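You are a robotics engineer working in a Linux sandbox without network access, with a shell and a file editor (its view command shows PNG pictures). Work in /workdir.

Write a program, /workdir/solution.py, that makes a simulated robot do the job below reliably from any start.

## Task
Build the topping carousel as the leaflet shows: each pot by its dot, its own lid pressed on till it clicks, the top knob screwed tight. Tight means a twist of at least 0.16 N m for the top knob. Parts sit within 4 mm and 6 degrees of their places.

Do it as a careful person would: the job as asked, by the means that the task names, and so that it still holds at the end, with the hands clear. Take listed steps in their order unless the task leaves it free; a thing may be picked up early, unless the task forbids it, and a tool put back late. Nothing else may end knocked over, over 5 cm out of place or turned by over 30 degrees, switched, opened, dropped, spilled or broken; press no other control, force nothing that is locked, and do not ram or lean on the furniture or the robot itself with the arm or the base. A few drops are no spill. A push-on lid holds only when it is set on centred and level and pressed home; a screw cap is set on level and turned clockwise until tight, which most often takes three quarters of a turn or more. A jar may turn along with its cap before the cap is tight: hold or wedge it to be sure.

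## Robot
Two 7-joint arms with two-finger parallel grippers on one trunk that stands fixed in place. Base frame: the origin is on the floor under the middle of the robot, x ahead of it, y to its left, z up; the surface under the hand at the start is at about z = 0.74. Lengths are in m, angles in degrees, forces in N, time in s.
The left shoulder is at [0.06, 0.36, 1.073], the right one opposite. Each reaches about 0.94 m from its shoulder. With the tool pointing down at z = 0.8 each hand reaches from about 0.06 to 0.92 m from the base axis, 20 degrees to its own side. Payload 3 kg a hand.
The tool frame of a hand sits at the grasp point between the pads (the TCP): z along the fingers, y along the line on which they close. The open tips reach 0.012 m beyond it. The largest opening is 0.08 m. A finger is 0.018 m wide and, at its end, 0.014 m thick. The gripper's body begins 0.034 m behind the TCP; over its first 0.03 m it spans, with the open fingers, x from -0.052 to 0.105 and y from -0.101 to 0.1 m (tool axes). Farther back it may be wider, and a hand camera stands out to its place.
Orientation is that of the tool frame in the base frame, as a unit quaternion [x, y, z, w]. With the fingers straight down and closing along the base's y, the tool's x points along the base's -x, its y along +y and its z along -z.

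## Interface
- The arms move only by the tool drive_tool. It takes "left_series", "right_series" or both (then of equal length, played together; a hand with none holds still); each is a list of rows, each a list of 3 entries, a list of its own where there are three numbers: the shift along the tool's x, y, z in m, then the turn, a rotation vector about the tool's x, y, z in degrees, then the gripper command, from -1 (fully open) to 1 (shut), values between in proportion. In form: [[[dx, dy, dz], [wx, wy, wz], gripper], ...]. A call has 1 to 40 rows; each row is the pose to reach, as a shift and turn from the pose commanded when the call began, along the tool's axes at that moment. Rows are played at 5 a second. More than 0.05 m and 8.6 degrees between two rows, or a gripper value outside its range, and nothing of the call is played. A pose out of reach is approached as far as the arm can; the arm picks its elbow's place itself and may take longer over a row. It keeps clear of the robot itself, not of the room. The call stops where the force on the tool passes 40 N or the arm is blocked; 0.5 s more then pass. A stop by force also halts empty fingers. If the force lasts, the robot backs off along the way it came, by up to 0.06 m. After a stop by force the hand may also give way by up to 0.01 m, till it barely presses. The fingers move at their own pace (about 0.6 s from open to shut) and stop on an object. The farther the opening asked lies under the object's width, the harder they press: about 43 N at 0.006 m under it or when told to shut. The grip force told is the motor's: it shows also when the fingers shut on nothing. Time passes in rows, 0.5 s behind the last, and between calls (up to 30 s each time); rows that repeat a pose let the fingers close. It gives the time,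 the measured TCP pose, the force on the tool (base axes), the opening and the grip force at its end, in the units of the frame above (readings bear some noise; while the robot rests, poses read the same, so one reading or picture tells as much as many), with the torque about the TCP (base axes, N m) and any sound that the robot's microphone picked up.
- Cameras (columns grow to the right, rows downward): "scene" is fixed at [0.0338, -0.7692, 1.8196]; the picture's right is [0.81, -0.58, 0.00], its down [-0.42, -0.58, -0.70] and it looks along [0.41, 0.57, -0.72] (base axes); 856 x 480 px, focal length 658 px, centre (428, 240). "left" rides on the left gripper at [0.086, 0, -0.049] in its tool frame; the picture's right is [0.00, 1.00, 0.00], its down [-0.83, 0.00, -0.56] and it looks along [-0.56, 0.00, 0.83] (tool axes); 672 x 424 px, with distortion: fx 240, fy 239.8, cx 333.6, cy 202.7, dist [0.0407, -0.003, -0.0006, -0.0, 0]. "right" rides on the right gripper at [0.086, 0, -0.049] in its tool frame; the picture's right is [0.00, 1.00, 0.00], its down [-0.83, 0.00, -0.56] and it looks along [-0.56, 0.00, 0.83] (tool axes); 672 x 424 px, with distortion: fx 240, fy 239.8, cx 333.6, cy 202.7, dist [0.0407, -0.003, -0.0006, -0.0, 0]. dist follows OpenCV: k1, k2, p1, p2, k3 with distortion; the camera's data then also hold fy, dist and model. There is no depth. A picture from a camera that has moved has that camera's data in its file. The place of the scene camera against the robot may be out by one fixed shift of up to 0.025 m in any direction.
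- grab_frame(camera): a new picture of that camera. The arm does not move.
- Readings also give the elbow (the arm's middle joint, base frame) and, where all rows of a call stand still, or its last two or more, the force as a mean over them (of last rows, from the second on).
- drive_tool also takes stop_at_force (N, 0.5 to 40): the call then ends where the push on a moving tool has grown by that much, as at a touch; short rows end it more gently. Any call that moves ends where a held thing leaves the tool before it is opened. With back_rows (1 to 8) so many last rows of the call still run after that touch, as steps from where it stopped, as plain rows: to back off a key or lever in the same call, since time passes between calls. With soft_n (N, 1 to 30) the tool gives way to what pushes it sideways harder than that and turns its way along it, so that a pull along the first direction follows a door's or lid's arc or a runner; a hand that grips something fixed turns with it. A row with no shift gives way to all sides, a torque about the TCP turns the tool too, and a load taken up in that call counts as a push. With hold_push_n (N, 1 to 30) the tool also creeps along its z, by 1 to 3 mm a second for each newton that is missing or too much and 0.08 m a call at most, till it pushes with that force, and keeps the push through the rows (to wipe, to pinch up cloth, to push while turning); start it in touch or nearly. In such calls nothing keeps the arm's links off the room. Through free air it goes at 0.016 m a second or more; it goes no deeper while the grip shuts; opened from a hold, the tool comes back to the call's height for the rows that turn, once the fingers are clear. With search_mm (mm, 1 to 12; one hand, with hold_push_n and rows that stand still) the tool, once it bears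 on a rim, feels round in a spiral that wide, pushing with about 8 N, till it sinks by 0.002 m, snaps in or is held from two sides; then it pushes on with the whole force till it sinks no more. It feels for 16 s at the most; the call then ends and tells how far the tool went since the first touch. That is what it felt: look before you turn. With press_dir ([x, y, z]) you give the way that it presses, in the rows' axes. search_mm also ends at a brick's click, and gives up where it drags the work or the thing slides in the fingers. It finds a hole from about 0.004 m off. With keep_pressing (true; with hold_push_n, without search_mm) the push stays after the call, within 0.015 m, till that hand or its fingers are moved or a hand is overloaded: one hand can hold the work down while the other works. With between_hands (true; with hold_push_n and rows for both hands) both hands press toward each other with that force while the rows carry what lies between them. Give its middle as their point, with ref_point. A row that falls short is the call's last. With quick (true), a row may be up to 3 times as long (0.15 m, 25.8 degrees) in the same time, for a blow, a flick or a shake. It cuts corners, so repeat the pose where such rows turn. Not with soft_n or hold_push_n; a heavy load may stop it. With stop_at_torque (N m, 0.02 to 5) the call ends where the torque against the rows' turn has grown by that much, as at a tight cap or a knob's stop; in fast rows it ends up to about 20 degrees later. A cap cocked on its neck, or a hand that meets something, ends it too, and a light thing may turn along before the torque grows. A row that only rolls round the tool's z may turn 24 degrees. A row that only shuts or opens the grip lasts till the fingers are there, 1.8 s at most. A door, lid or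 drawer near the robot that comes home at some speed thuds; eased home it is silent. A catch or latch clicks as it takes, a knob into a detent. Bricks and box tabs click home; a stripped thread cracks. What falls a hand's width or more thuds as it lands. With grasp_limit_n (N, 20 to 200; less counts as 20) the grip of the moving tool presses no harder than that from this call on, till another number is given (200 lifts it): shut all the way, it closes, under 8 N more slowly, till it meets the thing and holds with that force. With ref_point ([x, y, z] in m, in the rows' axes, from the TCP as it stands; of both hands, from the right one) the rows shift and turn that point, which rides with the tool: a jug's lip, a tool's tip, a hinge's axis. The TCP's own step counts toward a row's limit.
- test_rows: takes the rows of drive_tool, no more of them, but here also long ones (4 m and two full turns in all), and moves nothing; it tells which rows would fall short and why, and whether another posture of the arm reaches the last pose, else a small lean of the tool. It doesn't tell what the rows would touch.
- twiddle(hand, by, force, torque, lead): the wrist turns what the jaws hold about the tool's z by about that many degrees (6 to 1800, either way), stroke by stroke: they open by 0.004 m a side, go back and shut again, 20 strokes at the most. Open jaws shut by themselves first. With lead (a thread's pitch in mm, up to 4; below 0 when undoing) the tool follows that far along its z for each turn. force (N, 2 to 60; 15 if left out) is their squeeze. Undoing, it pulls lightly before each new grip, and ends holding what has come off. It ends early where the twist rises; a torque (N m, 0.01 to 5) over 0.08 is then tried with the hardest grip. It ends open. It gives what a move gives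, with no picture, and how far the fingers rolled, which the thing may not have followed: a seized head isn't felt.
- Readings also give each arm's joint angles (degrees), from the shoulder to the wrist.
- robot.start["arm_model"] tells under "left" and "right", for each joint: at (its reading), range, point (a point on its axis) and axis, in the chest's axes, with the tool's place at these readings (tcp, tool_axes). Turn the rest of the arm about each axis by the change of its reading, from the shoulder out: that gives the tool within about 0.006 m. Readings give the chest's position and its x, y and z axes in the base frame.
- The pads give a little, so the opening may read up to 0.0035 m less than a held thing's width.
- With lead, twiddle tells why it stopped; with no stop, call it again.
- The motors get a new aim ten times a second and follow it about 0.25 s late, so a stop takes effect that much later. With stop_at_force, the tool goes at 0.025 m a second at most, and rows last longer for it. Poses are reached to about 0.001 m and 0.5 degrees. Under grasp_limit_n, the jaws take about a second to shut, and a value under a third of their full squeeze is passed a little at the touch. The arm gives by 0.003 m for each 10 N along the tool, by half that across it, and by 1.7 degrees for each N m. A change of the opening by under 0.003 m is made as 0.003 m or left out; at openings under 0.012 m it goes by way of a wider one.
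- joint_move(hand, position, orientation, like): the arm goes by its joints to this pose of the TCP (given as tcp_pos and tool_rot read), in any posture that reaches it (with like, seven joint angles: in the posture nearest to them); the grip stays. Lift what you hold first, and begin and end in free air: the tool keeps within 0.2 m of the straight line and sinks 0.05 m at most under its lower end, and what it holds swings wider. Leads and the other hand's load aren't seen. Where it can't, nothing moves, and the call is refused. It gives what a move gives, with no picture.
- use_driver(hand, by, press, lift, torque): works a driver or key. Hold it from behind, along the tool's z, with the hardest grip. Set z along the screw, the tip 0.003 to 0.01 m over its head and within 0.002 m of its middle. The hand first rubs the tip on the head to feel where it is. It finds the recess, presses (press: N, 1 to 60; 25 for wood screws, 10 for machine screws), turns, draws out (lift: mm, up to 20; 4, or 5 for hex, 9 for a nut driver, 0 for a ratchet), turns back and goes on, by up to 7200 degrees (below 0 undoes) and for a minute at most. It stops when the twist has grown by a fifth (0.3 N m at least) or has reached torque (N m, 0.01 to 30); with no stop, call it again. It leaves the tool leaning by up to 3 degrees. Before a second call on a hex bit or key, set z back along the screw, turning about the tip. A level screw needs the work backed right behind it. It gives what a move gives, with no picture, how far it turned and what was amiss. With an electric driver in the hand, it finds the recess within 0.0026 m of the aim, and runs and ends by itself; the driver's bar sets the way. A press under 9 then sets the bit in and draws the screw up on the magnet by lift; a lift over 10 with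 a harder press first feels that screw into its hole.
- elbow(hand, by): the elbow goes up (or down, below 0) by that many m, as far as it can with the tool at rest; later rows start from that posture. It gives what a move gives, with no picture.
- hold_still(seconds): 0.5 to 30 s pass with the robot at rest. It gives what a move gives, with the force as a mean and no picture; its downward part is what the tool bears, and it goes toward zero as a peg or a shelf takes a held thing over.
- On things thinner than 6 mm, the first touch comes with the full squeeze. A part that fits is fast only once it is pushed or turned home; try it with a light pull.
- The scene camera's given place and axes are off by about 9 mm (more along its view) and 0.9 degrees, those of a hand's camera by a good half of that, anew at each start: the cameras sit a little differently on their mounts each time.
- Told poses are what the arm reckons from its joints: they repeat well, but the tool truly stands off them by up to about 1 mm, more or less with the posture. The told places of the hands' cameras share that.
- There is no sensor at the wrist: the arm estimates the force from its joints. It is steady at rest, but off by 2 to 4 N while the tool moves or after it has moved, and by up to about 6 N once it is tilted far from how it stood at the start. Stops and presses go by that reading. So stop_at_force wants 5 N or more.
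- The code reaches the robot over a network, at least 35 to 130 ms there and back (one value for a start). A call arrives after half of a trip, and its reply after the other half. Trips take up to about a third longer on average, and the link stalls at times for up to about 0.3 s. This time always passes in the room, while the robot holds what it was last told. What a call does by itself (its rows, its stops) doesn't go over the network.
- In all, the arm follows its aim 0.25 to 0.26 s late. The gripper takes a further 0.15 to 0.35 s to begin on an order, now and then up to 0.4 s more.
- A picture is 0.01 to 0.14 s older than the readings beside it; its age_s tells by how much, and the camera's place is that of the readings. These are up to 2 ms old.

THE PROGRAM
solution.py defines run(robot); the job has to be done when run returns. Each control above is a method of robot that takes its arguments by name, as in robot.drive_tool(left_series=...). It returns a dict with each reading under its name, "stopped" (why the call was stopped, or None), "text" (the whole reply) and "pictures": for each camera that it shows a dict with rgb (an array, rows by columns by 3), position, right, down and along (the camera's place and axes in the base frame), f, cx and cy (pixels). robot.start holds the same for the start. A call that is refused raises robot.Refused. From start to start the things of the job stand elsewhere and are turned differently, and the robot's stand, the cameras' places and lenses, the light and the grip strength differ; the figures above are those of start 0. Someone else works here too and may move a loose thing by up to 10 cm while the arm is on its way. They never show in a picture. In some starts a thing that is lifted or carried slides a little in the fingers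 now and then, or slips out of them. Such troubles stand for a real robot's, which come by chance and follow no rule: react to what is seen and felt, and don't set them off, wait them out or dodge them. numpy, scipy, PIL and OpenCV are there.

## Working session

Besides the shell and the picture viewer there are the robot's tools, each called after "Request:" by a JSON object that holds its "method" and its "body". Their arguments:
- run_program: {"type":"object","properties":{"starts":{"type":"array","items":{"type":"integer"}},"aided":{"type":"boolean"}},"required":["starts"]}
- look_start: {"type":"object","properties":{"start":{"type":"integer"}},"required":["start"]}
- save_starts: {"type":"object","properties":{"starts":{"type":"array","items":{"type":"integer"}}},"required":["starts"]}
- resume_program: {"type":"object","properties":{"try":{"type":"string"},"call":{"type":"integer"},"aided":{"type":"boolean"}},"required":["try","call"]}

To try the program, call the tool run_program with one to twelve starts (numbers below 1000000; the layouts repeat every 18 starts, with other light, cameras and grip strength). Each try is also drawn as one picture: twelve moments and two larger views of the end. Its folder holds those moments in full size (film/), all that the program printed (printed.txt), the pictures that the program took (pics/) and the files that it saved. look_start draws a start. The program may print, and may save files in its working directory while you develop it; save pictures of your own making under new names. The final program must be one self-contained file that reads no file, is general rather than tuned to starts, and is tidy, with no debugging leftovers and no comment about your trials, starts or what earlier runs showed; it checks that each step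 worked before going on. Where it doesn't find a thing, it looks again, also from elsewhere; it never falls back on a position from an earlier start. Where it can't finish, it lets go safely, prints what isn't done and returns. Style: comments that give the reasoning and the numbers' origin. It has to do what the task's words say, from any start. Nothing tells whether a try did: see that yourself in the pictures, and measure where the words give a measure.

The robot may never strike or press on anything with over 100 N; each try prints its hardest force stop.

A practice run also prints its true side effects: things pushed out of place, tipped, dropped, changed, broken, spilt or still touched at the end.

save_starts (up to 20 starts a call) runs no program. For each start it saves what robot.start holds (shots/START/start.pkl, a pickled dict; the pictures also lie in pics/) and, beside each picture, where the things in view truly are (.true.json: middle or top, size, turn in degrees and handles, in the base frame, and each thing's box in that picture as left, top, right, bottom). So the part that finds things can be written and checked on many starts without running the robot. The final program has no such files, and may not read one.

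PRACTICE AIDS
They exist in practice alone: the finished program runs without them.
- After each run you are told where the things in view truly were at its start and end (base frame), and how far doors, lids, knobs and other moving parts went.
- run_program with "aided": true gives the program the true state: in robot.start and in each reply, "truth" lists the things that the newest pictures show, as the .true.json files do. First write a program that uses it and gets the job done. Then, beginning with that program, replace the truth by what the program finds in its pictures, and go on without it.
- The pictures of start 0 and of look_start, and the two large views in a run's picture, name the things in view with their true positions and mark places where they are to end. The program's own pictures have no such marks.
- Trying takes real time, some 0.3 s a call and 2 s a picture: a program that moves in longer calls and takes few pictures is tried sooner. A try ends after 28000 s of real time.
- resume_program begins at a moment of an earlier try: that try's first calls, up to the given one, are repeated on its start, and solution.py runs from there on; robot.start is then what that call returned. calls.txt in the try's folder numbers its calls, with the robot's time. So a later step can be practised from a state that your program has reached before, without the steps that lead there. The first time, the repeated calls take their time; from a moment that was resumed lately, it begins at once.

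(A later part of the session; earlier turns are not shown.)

Request:
{"method": "run_program", "body": {"starts": [9,10,11,12,13,14,15,16,17]}}

```text
start 9: the program ran to its end; ended at 66 s after 36 calls; force stops 0; side effects: none; picture: runs/018_start9/film.png
truly, at the start (base frame, m): marble foot middle [0.619, 0.252, 0.829], turned -90.0 degrees; bearing ring middle [0.766, 0.648, 0.75], turned -90.0 degrees; turntable middle [0.606, 0.508, 0.764], turned -90.0 degrees; salsa pot middle [0.603, -0.044, 0.765], turned -90.0 degrees; sour cream pot middle [0.685, 0.038, 0.765], turned -90.0 degrees; guacamole pot middle [0.521, 0.038, 0.765], turned -90.0 degrees; cheese dip pot middle [0.685, -0.044, 0.765], turned -90.0 degrees; pickled onion pot middle [0.603, 0.038, 0.765], turned -90.0 degrees; sweet corn pot middle [0.521, -0.044, 0.765], turned -90.0 degrees; spacer column middle [0.502, 0.705, 0.77], turned -61.0 degrees; bottle tier middle [0.773, 0.49, 0.759], turned -90.0 degrees; red sauce bottle middle [0.756, 0.007, 0.789], turned 22.0 degrees; green sauce bottle middle [0.88, -0.051, 0.785], turned 60.0 degrees; red lid middle [0.66, -0.32, 0.747], turned -135.0 degrees; white lid middle [0.603, -0.126, 0.751], turned -90.0 degrees; green lid middle [0.768, -0.206, 0.751], turned 3.0 degrees
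truly, at the end (base frame, m): marble foot middle [0.619, 0.252, 0.829], turned -90.0 degrees; bearing ring middle [0.766, 0.648, 0.75], turned -90.0 degrees; turntable middle [0.606, 0.508, 0.764], turned -90.0 degrees; salsa pot middle [0.603, -0.044, 0.765], turned -90.0 degrees; sour cream pot middle [0.685, 0.038, 0.765], turned -90.0 degrees; guacamole pot middle [0.521, 0.038, 0.765], turned -90.0 degrees; cheese dip pot middle [0.685, -0.044, 0.765], turned -90.0 degrees; pickled onion pot middle [0.603, 0.038, 0.765], turned -90.0 degrees; sweet corn pot middle [0.521, -0.044, 0.765], turned -90.0 degrees; spacer column middle [0.502, 0.705, 0.77], turned -61.0 degrees; bottle tier middle [0.773, 0.49, 0.759], turned -90.0 degrees; red sauce bottle middle [0.756, 0.007, 0.789], turned 22.0 degrees; green sauce bottle middle [0.88, -0.051, 0.785], turned 60.0 degrees; red lid middle [0.66, -0.32, 0.747], turned -135.0 degrees; white lid middle [0.603, -0.126, 0.751], turned -90.0 degrees; green lid middle [0.768, -0.206, 0.751], turned 3.0 degrees
missing []

start 10: the program ran to its end; ended at 66 s after 35 calls; force stops 0; side effects: none; picture: runs/018_start10/film.png
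truly, at the start (base frame, m): marble foot middle [0.644, 0.281, 0.829], turned -107.0 degrees; bearing ring middle [0.716, 0.816, 0.746], turned 51.0 degrees; turntable middle [0.654, 0.547, 0.764], turned -90.0 degrees; salsa pot middle [0.661, 0.009, 0.765], turned -89.0 degrees; sour cream pot middle [0.755, 0.1, 0.765], turned -137.0 degrees; guacamole pot middle [0.35, 0.158, 0.761], turned 105.0 degrees; cheese dip pot middle [0.743, 0.01, 0.765], turned -89.0 degrees; pickled onion pot middle [0.66, 0.091, 0.765], turned -89.0 degrees; sweet corn pot middle [0.579, 0.008, 0.765], turned -89.0 degrees; spacer column middle [0.814, 0.778, 0.77], turned 143.0 degrees; bottle tier middle [0.821, 0.528, 0.759], turned -90.0 degrees; red sauce bottle middle [0.599, 0.087, 0.789], turned -1.0 degrees; green sauce bottle middle [0.587, -0.155, 0.789], turned 149.0 degrees; red lid middle [0.551, -0.296, 0.747], turned 118.0 degrees; white lid middle [0.661, -0.073, 0.751], turned -89.0 degrees; green lid middle [0.744, -0.154, 0.751], turned -89.0 degrees
truly, at the end (base frame, m): marble foot middle [0.644, 0.281, 0.829], turned -107.0 degrees; bearing ring middle [0.716, 0.816, 0.746], turned 51.0 degrees; turntable middle [0.654, 0.547, 0.764], turned -90.0 degrees; salsa pot middle [0.661, 0.009, 0.765], turned -89.0 degrees; sour cream pot middle [0.755, 0.1, 0.765], turned -137.0 degrees; guacamole pot middle [0.35, 0.158, 0.761], turned 105.0 degrees; cheese dip pot middle [0.743, 0.01, 0.765], turned -89.0 degrees; pickled onion pot middle [0.66, 0.091, 0.765], turned -89.0 degrees; sweet corn pot middle [0.579, 0.008, 0.765], turned -89.0 degrees; spacer column middle [0.814, 0.778, 0.77], turned 143.0 degrees; bottle tier middle [0.821, 0.528, 0.759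], turned -90.0 degrees; red sauce bottle middle [0.599, 0.087, 0.789], turned -1.0 degrees; green sauce bottle middle [0.587, -0.155, 0.789], turned 149.0 degrees; red lid middle [0.551, -0.296, 0.747], turned 118.0 degrees; white lid middle [0.661, -0.073, 0.751], turned -89.0 degrees; green lid middle [0.744, -0.154, 0.751], turned -89.0 degrees
missing []

start 11: the program ran to its end; ended at 69 s after 36 calls; force stops 0; side effects: none; picture: runs/018_start11/film.png
truly, at the start (base frame, m): marble foot middle [0.661, 0.179, 0.829], turned 125.0 degrees; bearing ring middle [0.55, 0.691, 0.746], turned -166.0 degrees; turntable middle [0.606, 0.458, 0.764], turned -90.0 degrees; salsa pot middle [0.603, -0.094, 0.765], turned -90.0 degrees; sour cream pot middle [0.71, -0.021, 0.765], turned 115.0 degrees; guacamole pot middle [0.393, 0.013, 0.761], turned 4.0 degrees; cheese dip pot middle [0.685, -0.094, 0.765], turned -90.0 degrees; pickled onion pot middle [0.603, -0.012, 0.765], turned -90.0 degrees; sweet corn pot middle [0.521, -0.094, 0.765], turned -90.0 degrees; spacer column middle [0.736, 0.721, 0.77], turned 151.0 degrees; bottle tier middle [0.773, 0.44, 0.759], turned -90.0 degrees; red sauce bottle middle [0.772, -0.252, 0.789], turned -176.0 degrees; green sauce bottle middle [0.913, -0.091, 0.785], turned -47.0 degrees; red lid middle [0.51, -0.356, 0.747], turned -81.0 degrees; white lid middle [0.603, -0.176, 0.751], turned -90.0 degrees; green lid middle [0.693, -0.261, 0.751], turned 58.0 degrees
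truly, at the end (base frame, m): marble foot middle [0.661, 0.179, 0.829], turned 125.0 degrees; bearing ring middle [0.55, 0.691, 0.746], turned -166.0 degrees; turntable middle [0.606, 0.458, 0.764], turned -90.0 degrees; salsa pot middle [0.603, -0.094, 0.765], turned -90.0 degrees; sour cream pot middle [0.71, -0.021, 0.765], turned 115.0 degrees; cheese dip pot middle [0.685, -0.094, 0.765], turned -90.0 degrees; pickled onion pot middle [0.603, -0.012, 0.765], turned -90.0 degrees; sweet corn pot middle [0.521, -0.094, 0.765], turned -90.0 degrees; spacer column middle [0.736, 0.721, 0.77], turned 151.0 degrees; bottle tier middle [0.773, 0.44, 0.759], turned -90.0 degrees; red sauce bottle middle [0.772, -0.252, 0.789], turned -176.0 degrees; green sauce bottle middle [0.913, -0.091, 0.785], turned -47.0 degrees; red lid middle [0.51, -0.356, 0.747], turned -81.0 degrees; white lid middle [0.603, -0.176, 0.751], turned -90.0 degrees; green lid middle [0.693, -0.261, 0.751], turned 58.0 degrees; orange lid middle [0.521, -0.176, 0.751], turned -90.0 degrees
missing []

start 12: the program ran to its end; ended at 66 s after 36 calls; force stops 0; side effects: none; picture: runs/018_start12/film.png
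truly, at the start (base frame, m): marble foot middle [0.587, 0.178, 0.829], turned 41.0 degrees; bearing ring middle [0.766, 0.598, 0.75], turned -90.0 degrees; turntable middle [0.606, 0.458, 0.764], turned -90.0 degrees; salsa pot middle [0.603, -0.094, 0.765], turned -90.0 degrees; sour cream pot middle [0.683, -0.003, 0.765], turned 94.0 degrees; guacamole pot middle [0.384, 0.034, 0.761], turned -133.0 degrees; cheese dip pot middle [0.685, -0.094, 0.765], turned -90.0 degrees; pickled onion pot middle [0.603, -0.012, 0.765], turned -90.0 degrees; sweet corn pot middle [0.521, -0.094, 0.765], turned -90.0 degrees; spacer column middle [0.564, 0.678, 0.77], turned -155.0 degrees; bottle tier middle [0.773, 0.44, 0.759], turned -90.0 degrees; red sauce bottle middle [0.75, 0.009, 0.789], turned -167.0 degrees; green sauce bottle middle [0.891, -0.058, 0.785], turned -25.0 degrees; red lid middle [0.437, -0.268, 0.747], turned 44.0 degrees; white lid middle [0.603, -0.176, 0.751], turned -90.0 degrees; green lid middle [0.778, -0.377, 0.747], turned 139.0 degrees
truly, at the end (base frame, m): marble foot middle [0.587, 0.178, 0.829], turned 41.0 degrees; bearing ring middle [0.766, 0.598, 0.75], turned -90.0 degrees; turntable middle [0.606, 0.458, 0.764], turned -90.0 degrees; salsa pot middle [0.603, -0.094, 0.765], turned -90.0 degrees; sour cream pot middle [0.683, -0.003, 0.765], turned 94.0 degrees; guacamole pot middle [0.384, 0.034, 0.761], turned -133.0 degrees; cheese dip pot middle [0.685, -0.094, 0.765], turned -90.0 degrees; pickled onion pot middle [0.603, -0.012, 0.765], turned -90.0 degrees; sweet corn pot middle [0.521, -0.094, 0.765], turned -90.0 degrees; spacer column middle [0.564, 0.678, 0.77], turned -155.0 degrees; bottle tier middle [0.773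, 0.44, 0.759], turned -90.0 degrees; red sauce bottle middle [0.75, 0.009, 0.789], turned -167.0 degrees; green sauce bottle middle [0.891, -0.058, 0.785], turned -25.0 degrees; red lid middle [0.437, -0.268, 0.747], turned 44.0 degrees; white lid middle [0.603, -0.176, 0.751], turned -90.0 degrees; green lid middle [0.778, -0.377, 0.747], turned 139.0 degrees
missing []

start 13: the program ran to its end; ended at 66 s after 36 calls; force stops 0; side effects: none; picture: runs/018_start13/film.png
truly, at the start (base frame, m): marble foot middle [0.657, 0.184, 0.829], turned -70.0 degrees; bearing ring middle [0.816, 0.598, 0.75], turned -90.0 degrees; turntable middle [0.656, 0.458, 0.764], turned -90.0 degrees; salsa pot middle [0.653, -0.094, 0.765], turned -90.0 degrees; sour cream pot middle [0.746, 0.004, 0.765], turned -117.0 degrees; guacamole pot middle [0.382, 0.069, 0.761], turned -45.0 degrees; cheese dip pot middle [0.735, -0.094, 0.765], turned -90.0 degrees; pickled onion pot middle [0.653, -0.012, 0.765], turned -90.0 degrees; sweet corn pot middle [0.571, -0.094, 0.765], turned -90.0 degrees; spacer column middle [0.413, 0.531, 0.77], turned -12.0 degrees; bottle tier middle [0.823, 0.44, 0.759], turned -90.0 degrees; red sauce bottle middle [0.572, -0.027, 0.789], turned -161.0 degrees; green sauce bottle middle [0.811, -0.07, 0.789], turned 123.0 degrees; red lid middle [0.438, -0.359, 0.747], turned 178.0 degrees; white lid middle [0.653, -0.176, 0.751], turned -90.0 degrees; green lid middle [0.809, -0.248, 0.751], turned -90.0 degrees
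truly, at the end (base frame, m): marble foot middle [0.657, 0.184, 0.829], turned -70.0 degrees; bearing ring middle [0.816, 0.598, 0.75], turned -90.0 degrees; turntable middle [0.656, 0.458, 0.764], turned -90.0 degrees; salsa pot middle [0.653, -0.094, 0.765], turned -90.0 degrees; sour cream pot middle [0.746, 0.004, 0.765], turned -117.0 degrees; guacamole pot middle [0.382, 0.069, 0.761], turned -45.0 degrees; cheese dip pot middle [0.735, -0.094, 0.765], turned -90.0 degrees; pickled onion pot middle [0.653, -0.012, 0.765], turned -90.0 degrees; sweet corn pot middle [0.571, -0.094, 0.765], turned -90.0 degrees; spacer column middle [0.413, 0.531, 0.77], turned -12.0 degrees; bottle tier middle [0.823, 0.44, 0.759], turned -90.0 degrees; red sauce bottle middle [0.572, -0.027, 0.789], turned -161.0 degrees; green sauce bottle middle [0.811, -0.07, 0.789], turned 123.0 degrees; red lid middle [0.438, -0.359, 0.747], turned 178.0 degrees; white lid middle [0.653, -0.176, 0.751], turned -90.0 degrees; green lid middle [0.809, -0.248, 0.751], turned -90.0 degrees
missing []

start 14: the program ran to its end; ended at 67 s after 36 calls; force stops 0; side effects: none; picture: runs/018_start14/film.png
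truly, at the start (base frame, m): marble foot middle [0.613, 0.236, 0.829], turned 166.0 degrees; bearing ring middle [0.572, 0.791, 0.746], turned -99.0 degrees; turntable middle [0.606, 0.508, 0.764], turned -90.0 degrees; salsa pot middle [0.603, -0.044, 0.765], turned -90.0 degrees; sour cream pot middle [0.752, 0.032, 0.765], turned -86.0 degrees; guacamole pot middle [0.521, 0.038, 0.765], turned -90.0 degrees; cheese dip pot middle [0.685, -0.044, 0.765], turned -90.0 degrees; pickled onion pot middle [0.603, 0.038, 0.765], turned -90.0 degrees; sweet corn pot middle [0.521, -0.044, 0.765], turned -90.0 degrees; spacer column middle [0.403, 0.654, 0.77], turned -84.0 degrees; bottle tier middle [0.773, 0.49, 0.759], turned -90.0 degrees; red sauce bottle middle [0.876, 0.216, 0.785], turned -106.0 degrees; green sauce bottle middle [0.849, 0.013, 0.785], turned 129.0 degrees; red lid middle [0.51, -0.216, 0.751], turned 78.0 degrees; white lid middle [0.603, -0.126, 0.751], turned -90.0 degrees; green lid middle [0.761, -0.318, 0.747], turned 31.0 degrees
truly, at the end (base frame, m): marble foot middle [0.613, 0.236, 0.829], turned 166.0 degrees; bearing ring middle [0.572, 0.791, 0.746], turned -99.0 degrees; turntable middle [0.606, 0.508, 0.764], turned -90.0 degrees; salsa pot middle [0.603, -0.044, 0.765], turned -90.0 degrees; sour cream pot middle [0.752, 0.032, 0.765], turned -86.0 degrees; guacamole pot middle [0.521, 0.038, 0.765], turned -90.0 degrees; cheese dip pot middle [0.685, -0.044, 0.765], turned -90.0 degrees; pickled onion pot middle [0.603, 0.038, 0.765], turned -90.0 degrees; sweet corn pot middle [0.521, -0.044, 0.765], turned -90.0 degrees; spacer column middle [0.403, 0.654, 0.77], turned -84.0 degrees; bottle tier middle [0.773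, 0.49, 0.759], turned -90.0 degrees; red sauce bottle middle [0.876, 0.216, 0.785], turned -106.0 degrees; green sauce bottle middle [0.849, 0.013, 0.785], turned 129.0 degrees; red lid middle [0.51, -0.216, 0.751], turned 78.0 degrees; white lid middle [0.603, -0.126, 0.751], turned -90.0 degrees; green lid middle [0.761, -0.318, 0.747], turned 31.0 degrees
missing []

start 15: the program ran to its end; ended at 66 s after 36 calls; force stops 0; side effects: none; picture: runs/018_start15/film.png
truly, at the start (base frame, m): marble foot middle [0.667, 0.174, 0.829], turned -95.0 degrees; bearing ring middle [0.816, 0.575, 0.75], turned -95.0 degrees; turntable middle [0.644, 0.45, 0.764], turned -95.0 degrees; salsa pot middle [0.653, -0.094, 0.765], turned -90.0 degrees; sour cream pot middle [0.805, -0.016, 0.765], turned -5.0 degrees; guacamole pot middle [0.571, -0.012, 0.765], turned -90.0 degrees; cheese dip pot middle [0.735, -0.094, 0.765], turned -90.0 degrees; pickled onion pot middle [0.653, -0.012, 0.765], turned -90.0 degrees; sweet corn pot middle [0.571, -0.094, 0.765], turned -90.0 degrees; spacer column middle [0.61, 0.744, 0.77], turned -32.0 degrees; bottle tier middle [0.809, 0.417, 0.759], turned -95.0 degrees; red sauce bottle middle [0.827, 0.107, 0.785], turned 145.0 degrees; green sauce bottle middle [0.43, -0.04, 0.785], turned -117.0 degrees; red lid middle [0.392, -0.18, 0.747], turned -145.0 degrees; white lid middle [0.653, -0.176, 0.751], turned -90.0 degrees; green lid middle [0.734, -0.267, 0.751], turned -87.0 degrees
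truly, at the end (base frame, m): marble foot middle [0.667, 0.174, 0.829], turned -95.0 degrees; bearing ring middle [0.816, 0.575, 0.75], turned -95.0 degrees; turntable middle [0.644, 0.45, 0.764], turned -95.0 degrees; salsa pot middle [0.653, -0.094, 0.765], turned -90.0 degrees; sour cream pot middle [0.805, -0.016, 0.765], turned -5.0 degrees; guacamole pot middle [0.571, -0.012, 0.765], turned -90.0 degrees; cheese dip pot middle [0.735, -0.094, 0.765], turned -90.0 degrees; pickled onion pot middle [0.653, -0.012, 0.765], turned -90.0 degrees; sweet corn pot middle [0.571, -0.094, 0.765], turned -90.0 degrees; spacer column middle [0.61, 0.744, 0.77], turned -32.0 degrees; bottle tier middle [0.809, 0.417, 0.759], turned -95.0 degrees; red sauce bottle middle [0.827, 0.107, 0.785], turned 145.0 degrees; green sauce bottle middle [0.43, -0.04, 0.785], turned -117.0 degrees; red lid middle [0.392, -0.18, 0.747], turned -145.0 degrees; white lid middle [0.653, -0.176, 0.751], turned -90.0 degrees; green lid middle [0.734, -0.267, 0.751], turned -87.0 degrees
missing ['ring']

start 16: the program ran to its end; ended at 66 s after 36 calls; force stops 0; side effects: none; picture: runs/018_start16/film.png
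truly, at the start (base frame, m): marble foot middle [0.6, 0.233, 0.829], turned -4.0 degrees; bearing ring middle [0.778, 0.66, 0.75], turned -28.0 degrees; turntable middle [0.606, 0.508, 0.764], turned -90.0 degrees; salsa pot middle [0.603, -0.044, 0.765], turned -90.0 degrees; sour cream pot middle [0.685, 0.038, 0.765], turned -90.0 degrees; guacamole pot middle [0.405, 0.064, 0.761], turned 96.0 degrees; cheese dip pot middle [0.685, -0.044, 0.765], turned -90.0 degrees; pickled onion pot middle [0.611, 0.03, 0.765], turned 84.0 degrees; sweet corn pot middle [0.521, -0.044, 0.765], turned -90.0 degrees; spacer column middle [0.443, 0.766, 0.77], turned 29.0 degrees; bottle tier middle [0.773, 0.49, 0.759], turned -90.0 degrees; red sauce bottle middle [0.748, 0.145, 0.785], turned 89.0 degrees; green sauce bottle middle [0.902, 0.098, 0.785], turned -31.0 degrees; red lid middle [0.516, -0.335, 0.747], turned 36.0 degrees; white lid middle [0.603, -0.126, 0.751], turned -90.0 degrees; green lid middle [0.639, -0.318, 0.747], turned 29.0 degrees
truly, at the end (base frame, m): marble foot middle [0.6, 0.233, 0.829], turned -4.0 degrees; bearing ring middle [0.778, 0.66, 0.75], turned -28.0 degrees; turntable middle [0.606, 0.508, 0.764], turned -90.0 degrees; salsa pot middle [0.603, -0.044, 0.765], turned -90.0 degrees; sour cream pot middle [0.685, 0.038, 0.765], turned -90.0 degrees; guacamole pot middle [0.405, 0.064, 0.761], turned 96.0 degrees; cheese dip pot middle [0.685, -0.044, 0.765], turned -90.0 degrees; pickled onion pot middle [0.611, 0.03, 0.765], turned 84.0 degrees; sweet corn pot middle [0.521, -0.044, 0.765], turned -90.0 degrees; spacer column middle [0.443, 0.766, 0.77], turned 29.0 degrees; bottle tier middle [0.773, 0.49, 0.759], turned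 -90.0 degrees; red sauce bottle middle [0.748, 0.145, 0.785], turned 89.0 degrees; green sauce bottle middle [0.902, 0.098, 0.785], turned -31.0 degrees; red lid middle [0.516, -0.335, 0.747], turned 36.0 degrees; white lid middle [0.603, -0.126, 0.751], turned -90.0 degrees; green lid middle [0.639, -0.318, 0.747], turned 29.0 degrees
missing []

start 17: the program ran to its end; ended at 67 s after 36 calls; force stops 0; side effects: none; picture: runs/018_start17/film.png
truly, at the start (base frame, m): marble foot middle [0.67, 0.288, 0.829], turned -76.0 degrees; bearing ring middle [0.816, 0.698, 0.75], turned -90.0 degrees; turntable middle [0.656, 0.558, 0.764], turned -90.0 degrees; salsa pot middle [0.653, 0.006, 0.765], turned -90.0 degrees; sour cream pot middle [0.735, 0.088, 0.765], turned -90.0 degrees; guacamole pot middle [0.571, 0.088, 0.765], turned -90.0 degrees; cheese dip pot middle [0.735, 0.006, 0.765], turned -90.0 degrees; pickled onion pot middle [0.653, 0.088, 0.765], turned -90.0 degrees; sweet corn pot middle [0.571, 0.006, 0.765], turned -90.0 degrees; spacer column middle [0.485, 0.477, 0.77], turned 123.0 degrees; bottle tier middle [0.823, 0.54, 0.759], turned -90.0 degrees; red sauce bottle middle [0.876, 0.171, 0.785], turned 123.0 degrees; green sauce bottle middle [0.604, -0.29, 0.785], turned 55.0 degrees; red lid middle [0.456, -0.224, 0.747], turned -27.0 degrees; white lid middle [0.653, -0.076, 0.751], turned -90.0 degrees; green lid middle [0.896, -0.204, 0.747], turned 71.0 degrees
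truly, at the end (base frame, m): marble foot middle [0.67, 0.288, 0.829], turned -76.0 degrees; bearing ring middle [0.816, 0.698, 0.75], turned -90.0 degrees; turntable middle [0.656, 0.558, 0.764], turned -90.0 degrees; salsa pot middle [0.653, 0.006, 0.765], turned -90.0 degrees; sour cream pot middle [0.735, 0.088, 0.765], turned -90.0 degrees; guacamole pot middle [0.571, 0.088, 0.765], turned -90.0 degrees; cheese dip pot middle [0.735, 0.006, 0.765], turned -90.0 degrees; pickled onion pot middle [0.653, 0.088, 0.765], turned -90.0 degrees; sweet corn pot middle [0.571, 0.006, 0.765], turned -90.0 degrees; spacer column middle [0.485, 0.477, 0.77], turned 123.0 degrees; bottle tier middle [0.823, 0.54, 0.759], turned -90.0 degrees; red sauce bottle middle [0.876, 0.171, 0.785], turned 123.0 degrees; green sauce bottle middle [0.604, -0.29, 0.785], turned 55.0 degrees; red lid middle [0.456, -0.224, 0.747], turned -27.0 degrees; white lid middle [0.653, -0.076, 0.751], turned -90.0 degrees; green lid middle [0.896, -0.204, 0.747], turned 71.0 degrees
missing []
```

```bash
cd /workdir; ls; ls dev dev/src; wc -l dev/src/*; cat dev/build.py
```

```text
dev
pics
runs
shots
solution.py
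start0
dev:
build.py
built.py
built_v1.py
data.py
debug.py
g1.py
g2.py
g3.py
geo.py
k1.py
kin.py
left0.png
left1.png
lib.py
logm.py
m.png
m0.npy
m0r.npy
m2.png
mini.py
mont.py
right0.png
right1.png
scene0.png
scene1.png
src
src_v1
survey.py
t1.py
t2.py
t3.py
t4.py
t5.py
t6.py
t7.py
t8.py
v.sh

dev/src:
10_head.py
20_shapes.py
30_vision.py
40_arm.py
50_table.py
60_job.py
   73 dev/src/10_head.py
  198 dev/src/20_shapes.py
  381 dev/src/30_vision.py
  203 dev/src/40_arm.py
  314 dev/src/50_table.py
  597 dev/src/60_job.py
 1766 total
import glob,sys,re
src=''.join(open(f).read() for f in sorted(glob.glob('/workdir/dev/src/[0-9]*.py')))
dev=src+open('/workdir/dev/debug.py').read()
open('/workdir/dev/built.py','w').write(dev)
if __name__=='__main__':
    final=''.join(l for l in src.splitlines(True) if '# DBG' not in l)
    open('/workdir/solution.py','w').write(final if 'final' in sys.argv else dev)
    compile(final,'f','exec'); print(len(final.splitlines()),'lines')
```

```bash
cd /workdir; cat dev/src/10_head* dev/src/20_shapes*
```

```text
"""Builds the topping carousel of the leaflet.

Order of the leaflet: bearing ring, turntable, six pots, six lids, spacer column,
bottle tier, knob, two bottles.

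Everything is found with the hand cameras. Each part has a small model of its edges,
which is fitted to the pictures. The same fit, over views from several sides, tells how
each camera sits on its mount. A part is looked at again just before it is gripped,
in the fingers just before it is set down, and once more after the hand has left it.

Lengths are in m and angles in degrees. The sizes of parts and hand were measured in
hand-camera pictures and by the grip's opening, unless the robot's description gives them.
"""
import collections
import contextlib
import copy
import itertools

import cv2
import numpy as np
from scipy.linalg import block_diag
from scipy.spatial.transform import Rotation

TABLE_Z = 0.74           # given with the robot
TRAY_FLOOR = 0.004       # the trays' floors lie this far above the table
TRAY_RIM = 0.009         # and their rims this far
UP = np.array([0.0, 0.0, 1.0])


class Trouble(Exception):
    """A step went wrong in a way that a fresh look and another try may mend."""


def about_z(degrees):
    return Rotation.from_euler("z", degrees, degrees=True).as_matrix()


def heading(degrees):
    return np.array([np.cos(np.radians(degrees)), np.sin(np.radians(degrees)), 0.0])


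def bearing(vector):
    return np.degrees(np.arctan2(vector[1], vector[0]))


def wrap(degrees, period=360):
    return (degrees + period / 2) % period - period / 2


def apart(a, b):
    """Distance between two places, seen from above."""
    return float(np.hypot(a[0] - b[0], a[1] - b[1]))


def at_height(place, z):
    return np.array([place[0], place[1], z])


def ramp(x, zero, one):
    return np.clip((x - zero) / (one - zero), 0, 1)


def tool_rotation(yaw, pitch):
    """The tool's axes, with the jaws closing along a level line.

    At yaw 0 and pitch 0 the fingers point down and the camera is on the robot's side.
    A pitch above 0 lowers the camera; one below 0 lifts it over the fingertips.
    """
    yaw, pitch = np.broadcast_arrays(yaw, pitch)
    turn = Rotation.from_euler("ZY", np.stack([yaw, -pitch], -1), degrees=True)
    return turn.as_matrix() @ np.diag([-1.0, 1.0, -1.0])


# ---------------------------------------------------------------------------- the parts

# The turntable's dots, counter-clockwise from its own x axis, as the leaflet draws them.
DOTS = ("orange", "purple", "yellow", "red", "white", "green")
ORDER = ("ring", "turntable",
         *(f"{colour} {kind}" for kind in ("pot", "lid")
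           for colour in ("yellow", "purple", "orange", "green", "white", "red")),
         "spacer", "tier", "knob", "green bottle", "red bottle")
WELL_CIRCLE, DOT_CIRCLE = 0.087, 0.047
TIER_WELL = 0.054        # from the tier's bore to either bottle well


def circle(radius, z, x=0.0, y=0.0, start=0.0, sweep=360.0):
    """Points and tangents along a level circle or arc."""
    count = max(4, int(np.clip(radius / 0.0008, 16, 90) * sweep / 360))
    angle = np.radians(start + (np.arange(count) + 0.5) * sweep / count)
    cos, sin = np.cos(angle), np.sin(angle)
    return np.c_[x + radius * cos, y + radius * sin, z + 0 * cos, -sin, cos, 0 * cos]


def hidden(points, eye, cylinders):
    """Which points are hidden from the eye by upright cylinders (x, y, r, low, high)."""
    x, y, radius, low, high = cylinders.T
    ray = eye - points
    rise = np.where(abs(ray[:, 2:]) < 1e-6, 1e-6, ray[:, 2:])
    ends = (low - points[:, 2:]) / rise, (high - 2e-4 - points[:, 2:]) / rise
    first, last = np.maximum(np.minimum(*ends), 0), np.minimum(np.maximum(*ends), 1)
    dx, dy = x - points[:, :1], y - points[:, 1:2]
    nearest = (dx * ray[:, :1] + dy * ray[:, 1:2]) / ((ray[:, :2] ** 2).sum(1)[:, None] + 1e-12)
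    nearest = np.minimum(np.maximum(nearest, first), last)
    miss = np.hypot(dx - nearest * ray[:, :1], dy - nearest * ray[:, 1:2])
    return ((first < last) & (miss < radius - 2e-4)).any(1)


class Shape:
    """A part's form, with the origin in the middle of its underside.

    profile: (radius, height) of its turned body; edges: its sharp edges;
    core: (radius, height) of level discs that show its colour;
    grip: where along its axis it is held, and the opening read then;
    fallen: the same for when it has fallen over.
    """

    def __init__(self, profile, edges, core, grip=None, fallen=None, plates=()):
        self.profile, self.edges, self.core = np.array(profile), np.vstack(edges), core
        self.grip, self.fallen = grip, fallen or grip
        self.walls = np.array([(*a, *b) for a, b in itertools.pairwise(profile)
                               if b[1] - a[1] > 0.003])
        steps = [(0, 0, r0 + (r1 - r0) * (i + (r1 < r0)) / n,
                  z0 + (z1 - z0) * i / n, z0 + (z1 - z0) * (i + 1) / n)
                 for r0, z0, r1, z1 in self.walls
                 for n in [1 if r0 == r1 else 4] for i in range(n)]
        self.cylinders = np.array(steps + list(plates))
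        self.pieces = [np.vstack([circle(radius, z, x, y)[:, :3] for z in (low, high)])
                       for x, y, radius, low, high in self.cylinders]
        self.height = self.profile[-1, 1]
        self.radius = max(np.hypot(*piece[:, :2].T).max() for piece in self.pieces)
        underside = [circle(radius, 0)[:, :3] for radius in np.arange(0.01, profile[0][0], 0.02)]
        self.skin = np.vstack(self.pieces + underside)[::2]

    def outline(self, eye):
        """Points and tangents of the edges and silhouettes that show from this eye."""
        parts = [self.edges]
        distance, azimuth = np.hypot(*eye[:2]), np.arctan2(eye[1], eye[0])
        for r0, z0, r1, z1 in self.walls:
            slope = (r1 - r0) / (z1 - z0)
            cosine = (r0 + slope * (eye[2] - z0)) / max(distance, 1e-6)
            if abs(cosine) < 0.95:
                along = np.linspace(0.15, 0.85, int(np.clip((z1 - z0) / 0.003, 3, 16)))
                radius, z = r0 + (r1 - r0) * along, z0 + (z1 - z0) * along
                for angle in azimuth + np.arccos(cosine) * np.array([-1, 1]):
                    cos, sin = np.cos(angle), np.sin(angle)
                    parts.append(np.c_[radius * cos, radius * sin, z,
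                                       np.tile([slope * cos, slope * sin, 1], (len(z), 1))])
        parts = np.vstack(parts)
        return parts[~hidden(parts[:, :3], eye, self.cylinders)]


def around(radius, size, z):
    return [circle(size, z, *(radius * heading(60 * i))[:2]) for i in range(6)]


BORE = 0.0053
TIER_SIDES = np.array([(x, y, 0.014, 1, 0, 0) for x in np.linspace(-0.05, 0.05, 16)
                       for y in (-0.027, 0.027)])
SHAPES = {
    "foot": Shape([(0.0943, 0), (0.0943, 0.024), (0.005, 0.024), (0.005, 0.166),
                   (0.004, 0.166), (0.004, 0.179)],
                  [circle(0.0943, 0.024)], [(0.085, 0.024)]),
    "ring": Shape([(0.027, 0), (0.027, 0.012)],
                  [circle(0.027, 0), circle(0.027, 0.012), circle(BORE, 0.012)],
                  [(0.023, 0.012)], grip=(0.0148, 0.0517), fallen=(0.006, 0.0525)),
    "turntable": Shape([(0.12, 0), (0.12, 0.014), (0.017, 0.014), (0.017, 0.04)],
                       [circle(0.12, 0.014), circle(0.017, 0.04), circle(BORE, 0.04),
                        *around(WELL_CIRCLE, 0.0245, 0.014), *around(DOT_CIRCLE, 0.0083, 0.014)],
                       [(0.11, 0.014)], grip=(0.0295, 0.0338)),
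    "pot": Shape([(0.0228, 0), (0.0263, 0.0323), (0.0244, 0.0323), (0.0244, 0.043)],
                 [circle(0.0228, 0), circle(0.0263, 0.0323), circle(0.0244, 0.043),
                  circle(0.0218, 0.043)],
                 [(0.019, 0.012), (0.021, 0.04)], grip=(0.034, 0.0502), fallen=(0.03, 0.0502)),
    "lid": Shape([(0.028, 0), (0.028, 0.015)],
                 [circle(0.028, 0), circle(0.0245, 0), circle(0.028, 0.015)],
                 [(0.024, 0.015)], grip=(0.016, 0.054), fallen=(0.0075, 0.055)),
    "spacer": Shape([(0.013, 0), (0.013, 0.06)],
                    [circle(0.013, 0), circle(0.013, 0.06), circle(BORE, 0.06)],
                    [(0.01, 0.01), (0.01, 0.03), (0.01, 0.055)], grip=(0.045, 0.025)),
    "tier": Shape([(0.013, 0.014), (0.013, 0.03)],
                  [circle(0.013, 0.03), circle(BORE, 0.03), TIER_SIDES,
                   circle(0.019, 0.014, TIER_WELL), circle(0.019, 0.014, -TIER_WELL),
                   circle(0.027, 0.014, 0.053, 0, -90, 180), circle(0.027, 0.014, -0.053, 0, 90, 180)],
                  [(0.024, 0.014)], grip=(0.0285, 0.025),
                  plates=[(x, 0, 0.027, 0, 0.014) for x in np.linspace(-0.053, 0.053, 7)]),
    "knob": Shape([(0.0157, 0), (0.0157, 0.023), (0.0087, 0.0284)],
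                  [circle(0.0157, 0), circle(0.0157, 0.023), circle(0.0087, 0.0284)],
                  [(0.012, 0.01), (0.012, 0.023)], grip=(0.016, 0.0313)),
    "bottle": Shape([(0.018, 0), (0.018, 0.054), (0.0088, 0.069), (0.0088, 0.076),
                     (0.0098, 0.076), (0.0098, 0.09)],
                    [circle(0.018, 0), circle(0.018, 0.018), circle(0.018, 0.042),
                     circle(0.0098, 0.09)],
                    [(0.012, 0.008), (0.012, 0.055), (0.007, 0.082)],
                    grip=(0.082, 0.0204), fallen=(0.045, 0.0355)),
}
SPINDLE_TIP = TABLE_Z + SHAPES["foot"].height
# Height above the table of each part that goes on the spindle: the parts below it, added up.
STACK = {"ring": 0.024, "turntable": 0.036, "spacer": 0.076, "tier": 0.136, "knob": 0.166}


def dip(pitch):
    """How much lower a leaning fingertip (0.018 wide, 0.012 long) reaches than an upright one."""
    lean = np.radians(abs(pitch))
    return 0.009 * np.sin(lean) - 0.012 * (1 - np.cos(lean))


class Thing:
    """One part and what is known of its whereabouts."""

    def __init__(self, kind, colour):
        self.kind, self.colour, self.shape = kind, colour, SHAPES[kind]
        self.name = f"{colour} {kind}" if kind in ("pot", "lid", "bottle") else kind
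        self.pos, self.rot = None, np.eye(3)
        self.done = self.doubted = False

    def put(self, pos, rot):
        """The same thing in another pose."""
        other = copy.copy(self)
        other.pos, other.rot = pos, rot
        return other

    @property
    def yaw(self):
        return bearing(self.rot[:, 0])

    @property
    def tilt(self):
        return np.degrees(np.arccos(np.clip(self.rot[2, 2], -1, 1)))

    @property
    def top(self):
        return self.to_base(self.shape.skin)[:, 2].max()

    @property
    def bottom(self):
        return self.to_base(self.shape.skin)[:, 2].min()

    @property
    def width(self):
        return (self.shape.grip if self.tilt < 35 else self.shape.fallen)[1]

    def grip_point(self, pitch):
        if self.tilt < 35:
            return self.to_base([0, 0, self.shape.grip[0]]) + dip(pitch) * UP
        point = self.to_base([0, 0, self.shape.fallen[0]])
        return at_height(point, max(point[2], self.bottom + 0.016 + dip(pitch)))

    def to_base(self, points):
        return self.pos + np.asarray(points) @ self.rot.T

    def to_own(self, points):
        return (points - self.pos) @ self.rot

    def outline(self, view, others=()):
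        """Edge points and tangents that this view should show, in the base frame."""
        own = self.shape.outline(self.to_own(view.eye))
        points, tangents = self.to_base(own[:, :3]), own[:, 3:] @ self.rot.T
        keep = view.sees(points) & self.in_the_open(points, view, others)
        return points[keep], tangents[keep]

    def in_plain_view(self, view, others):
        whole = self.shape.outline(self.to_own(view.eye))
        return len(self.outline(view, others)[0]) > 0.7 * len(whole)

    def in_the_open(self, points, view, others):
        shown = np.ones(len(points), bool)
        for other in others:
            if other.name != self.name and apart(other.pos, self.pos) < other.shape.radius + 0.15:
                shown &= ~hidden(other.to_own(points), other.to_own(view.eye), other.shape.cylinders)
        return shown
```

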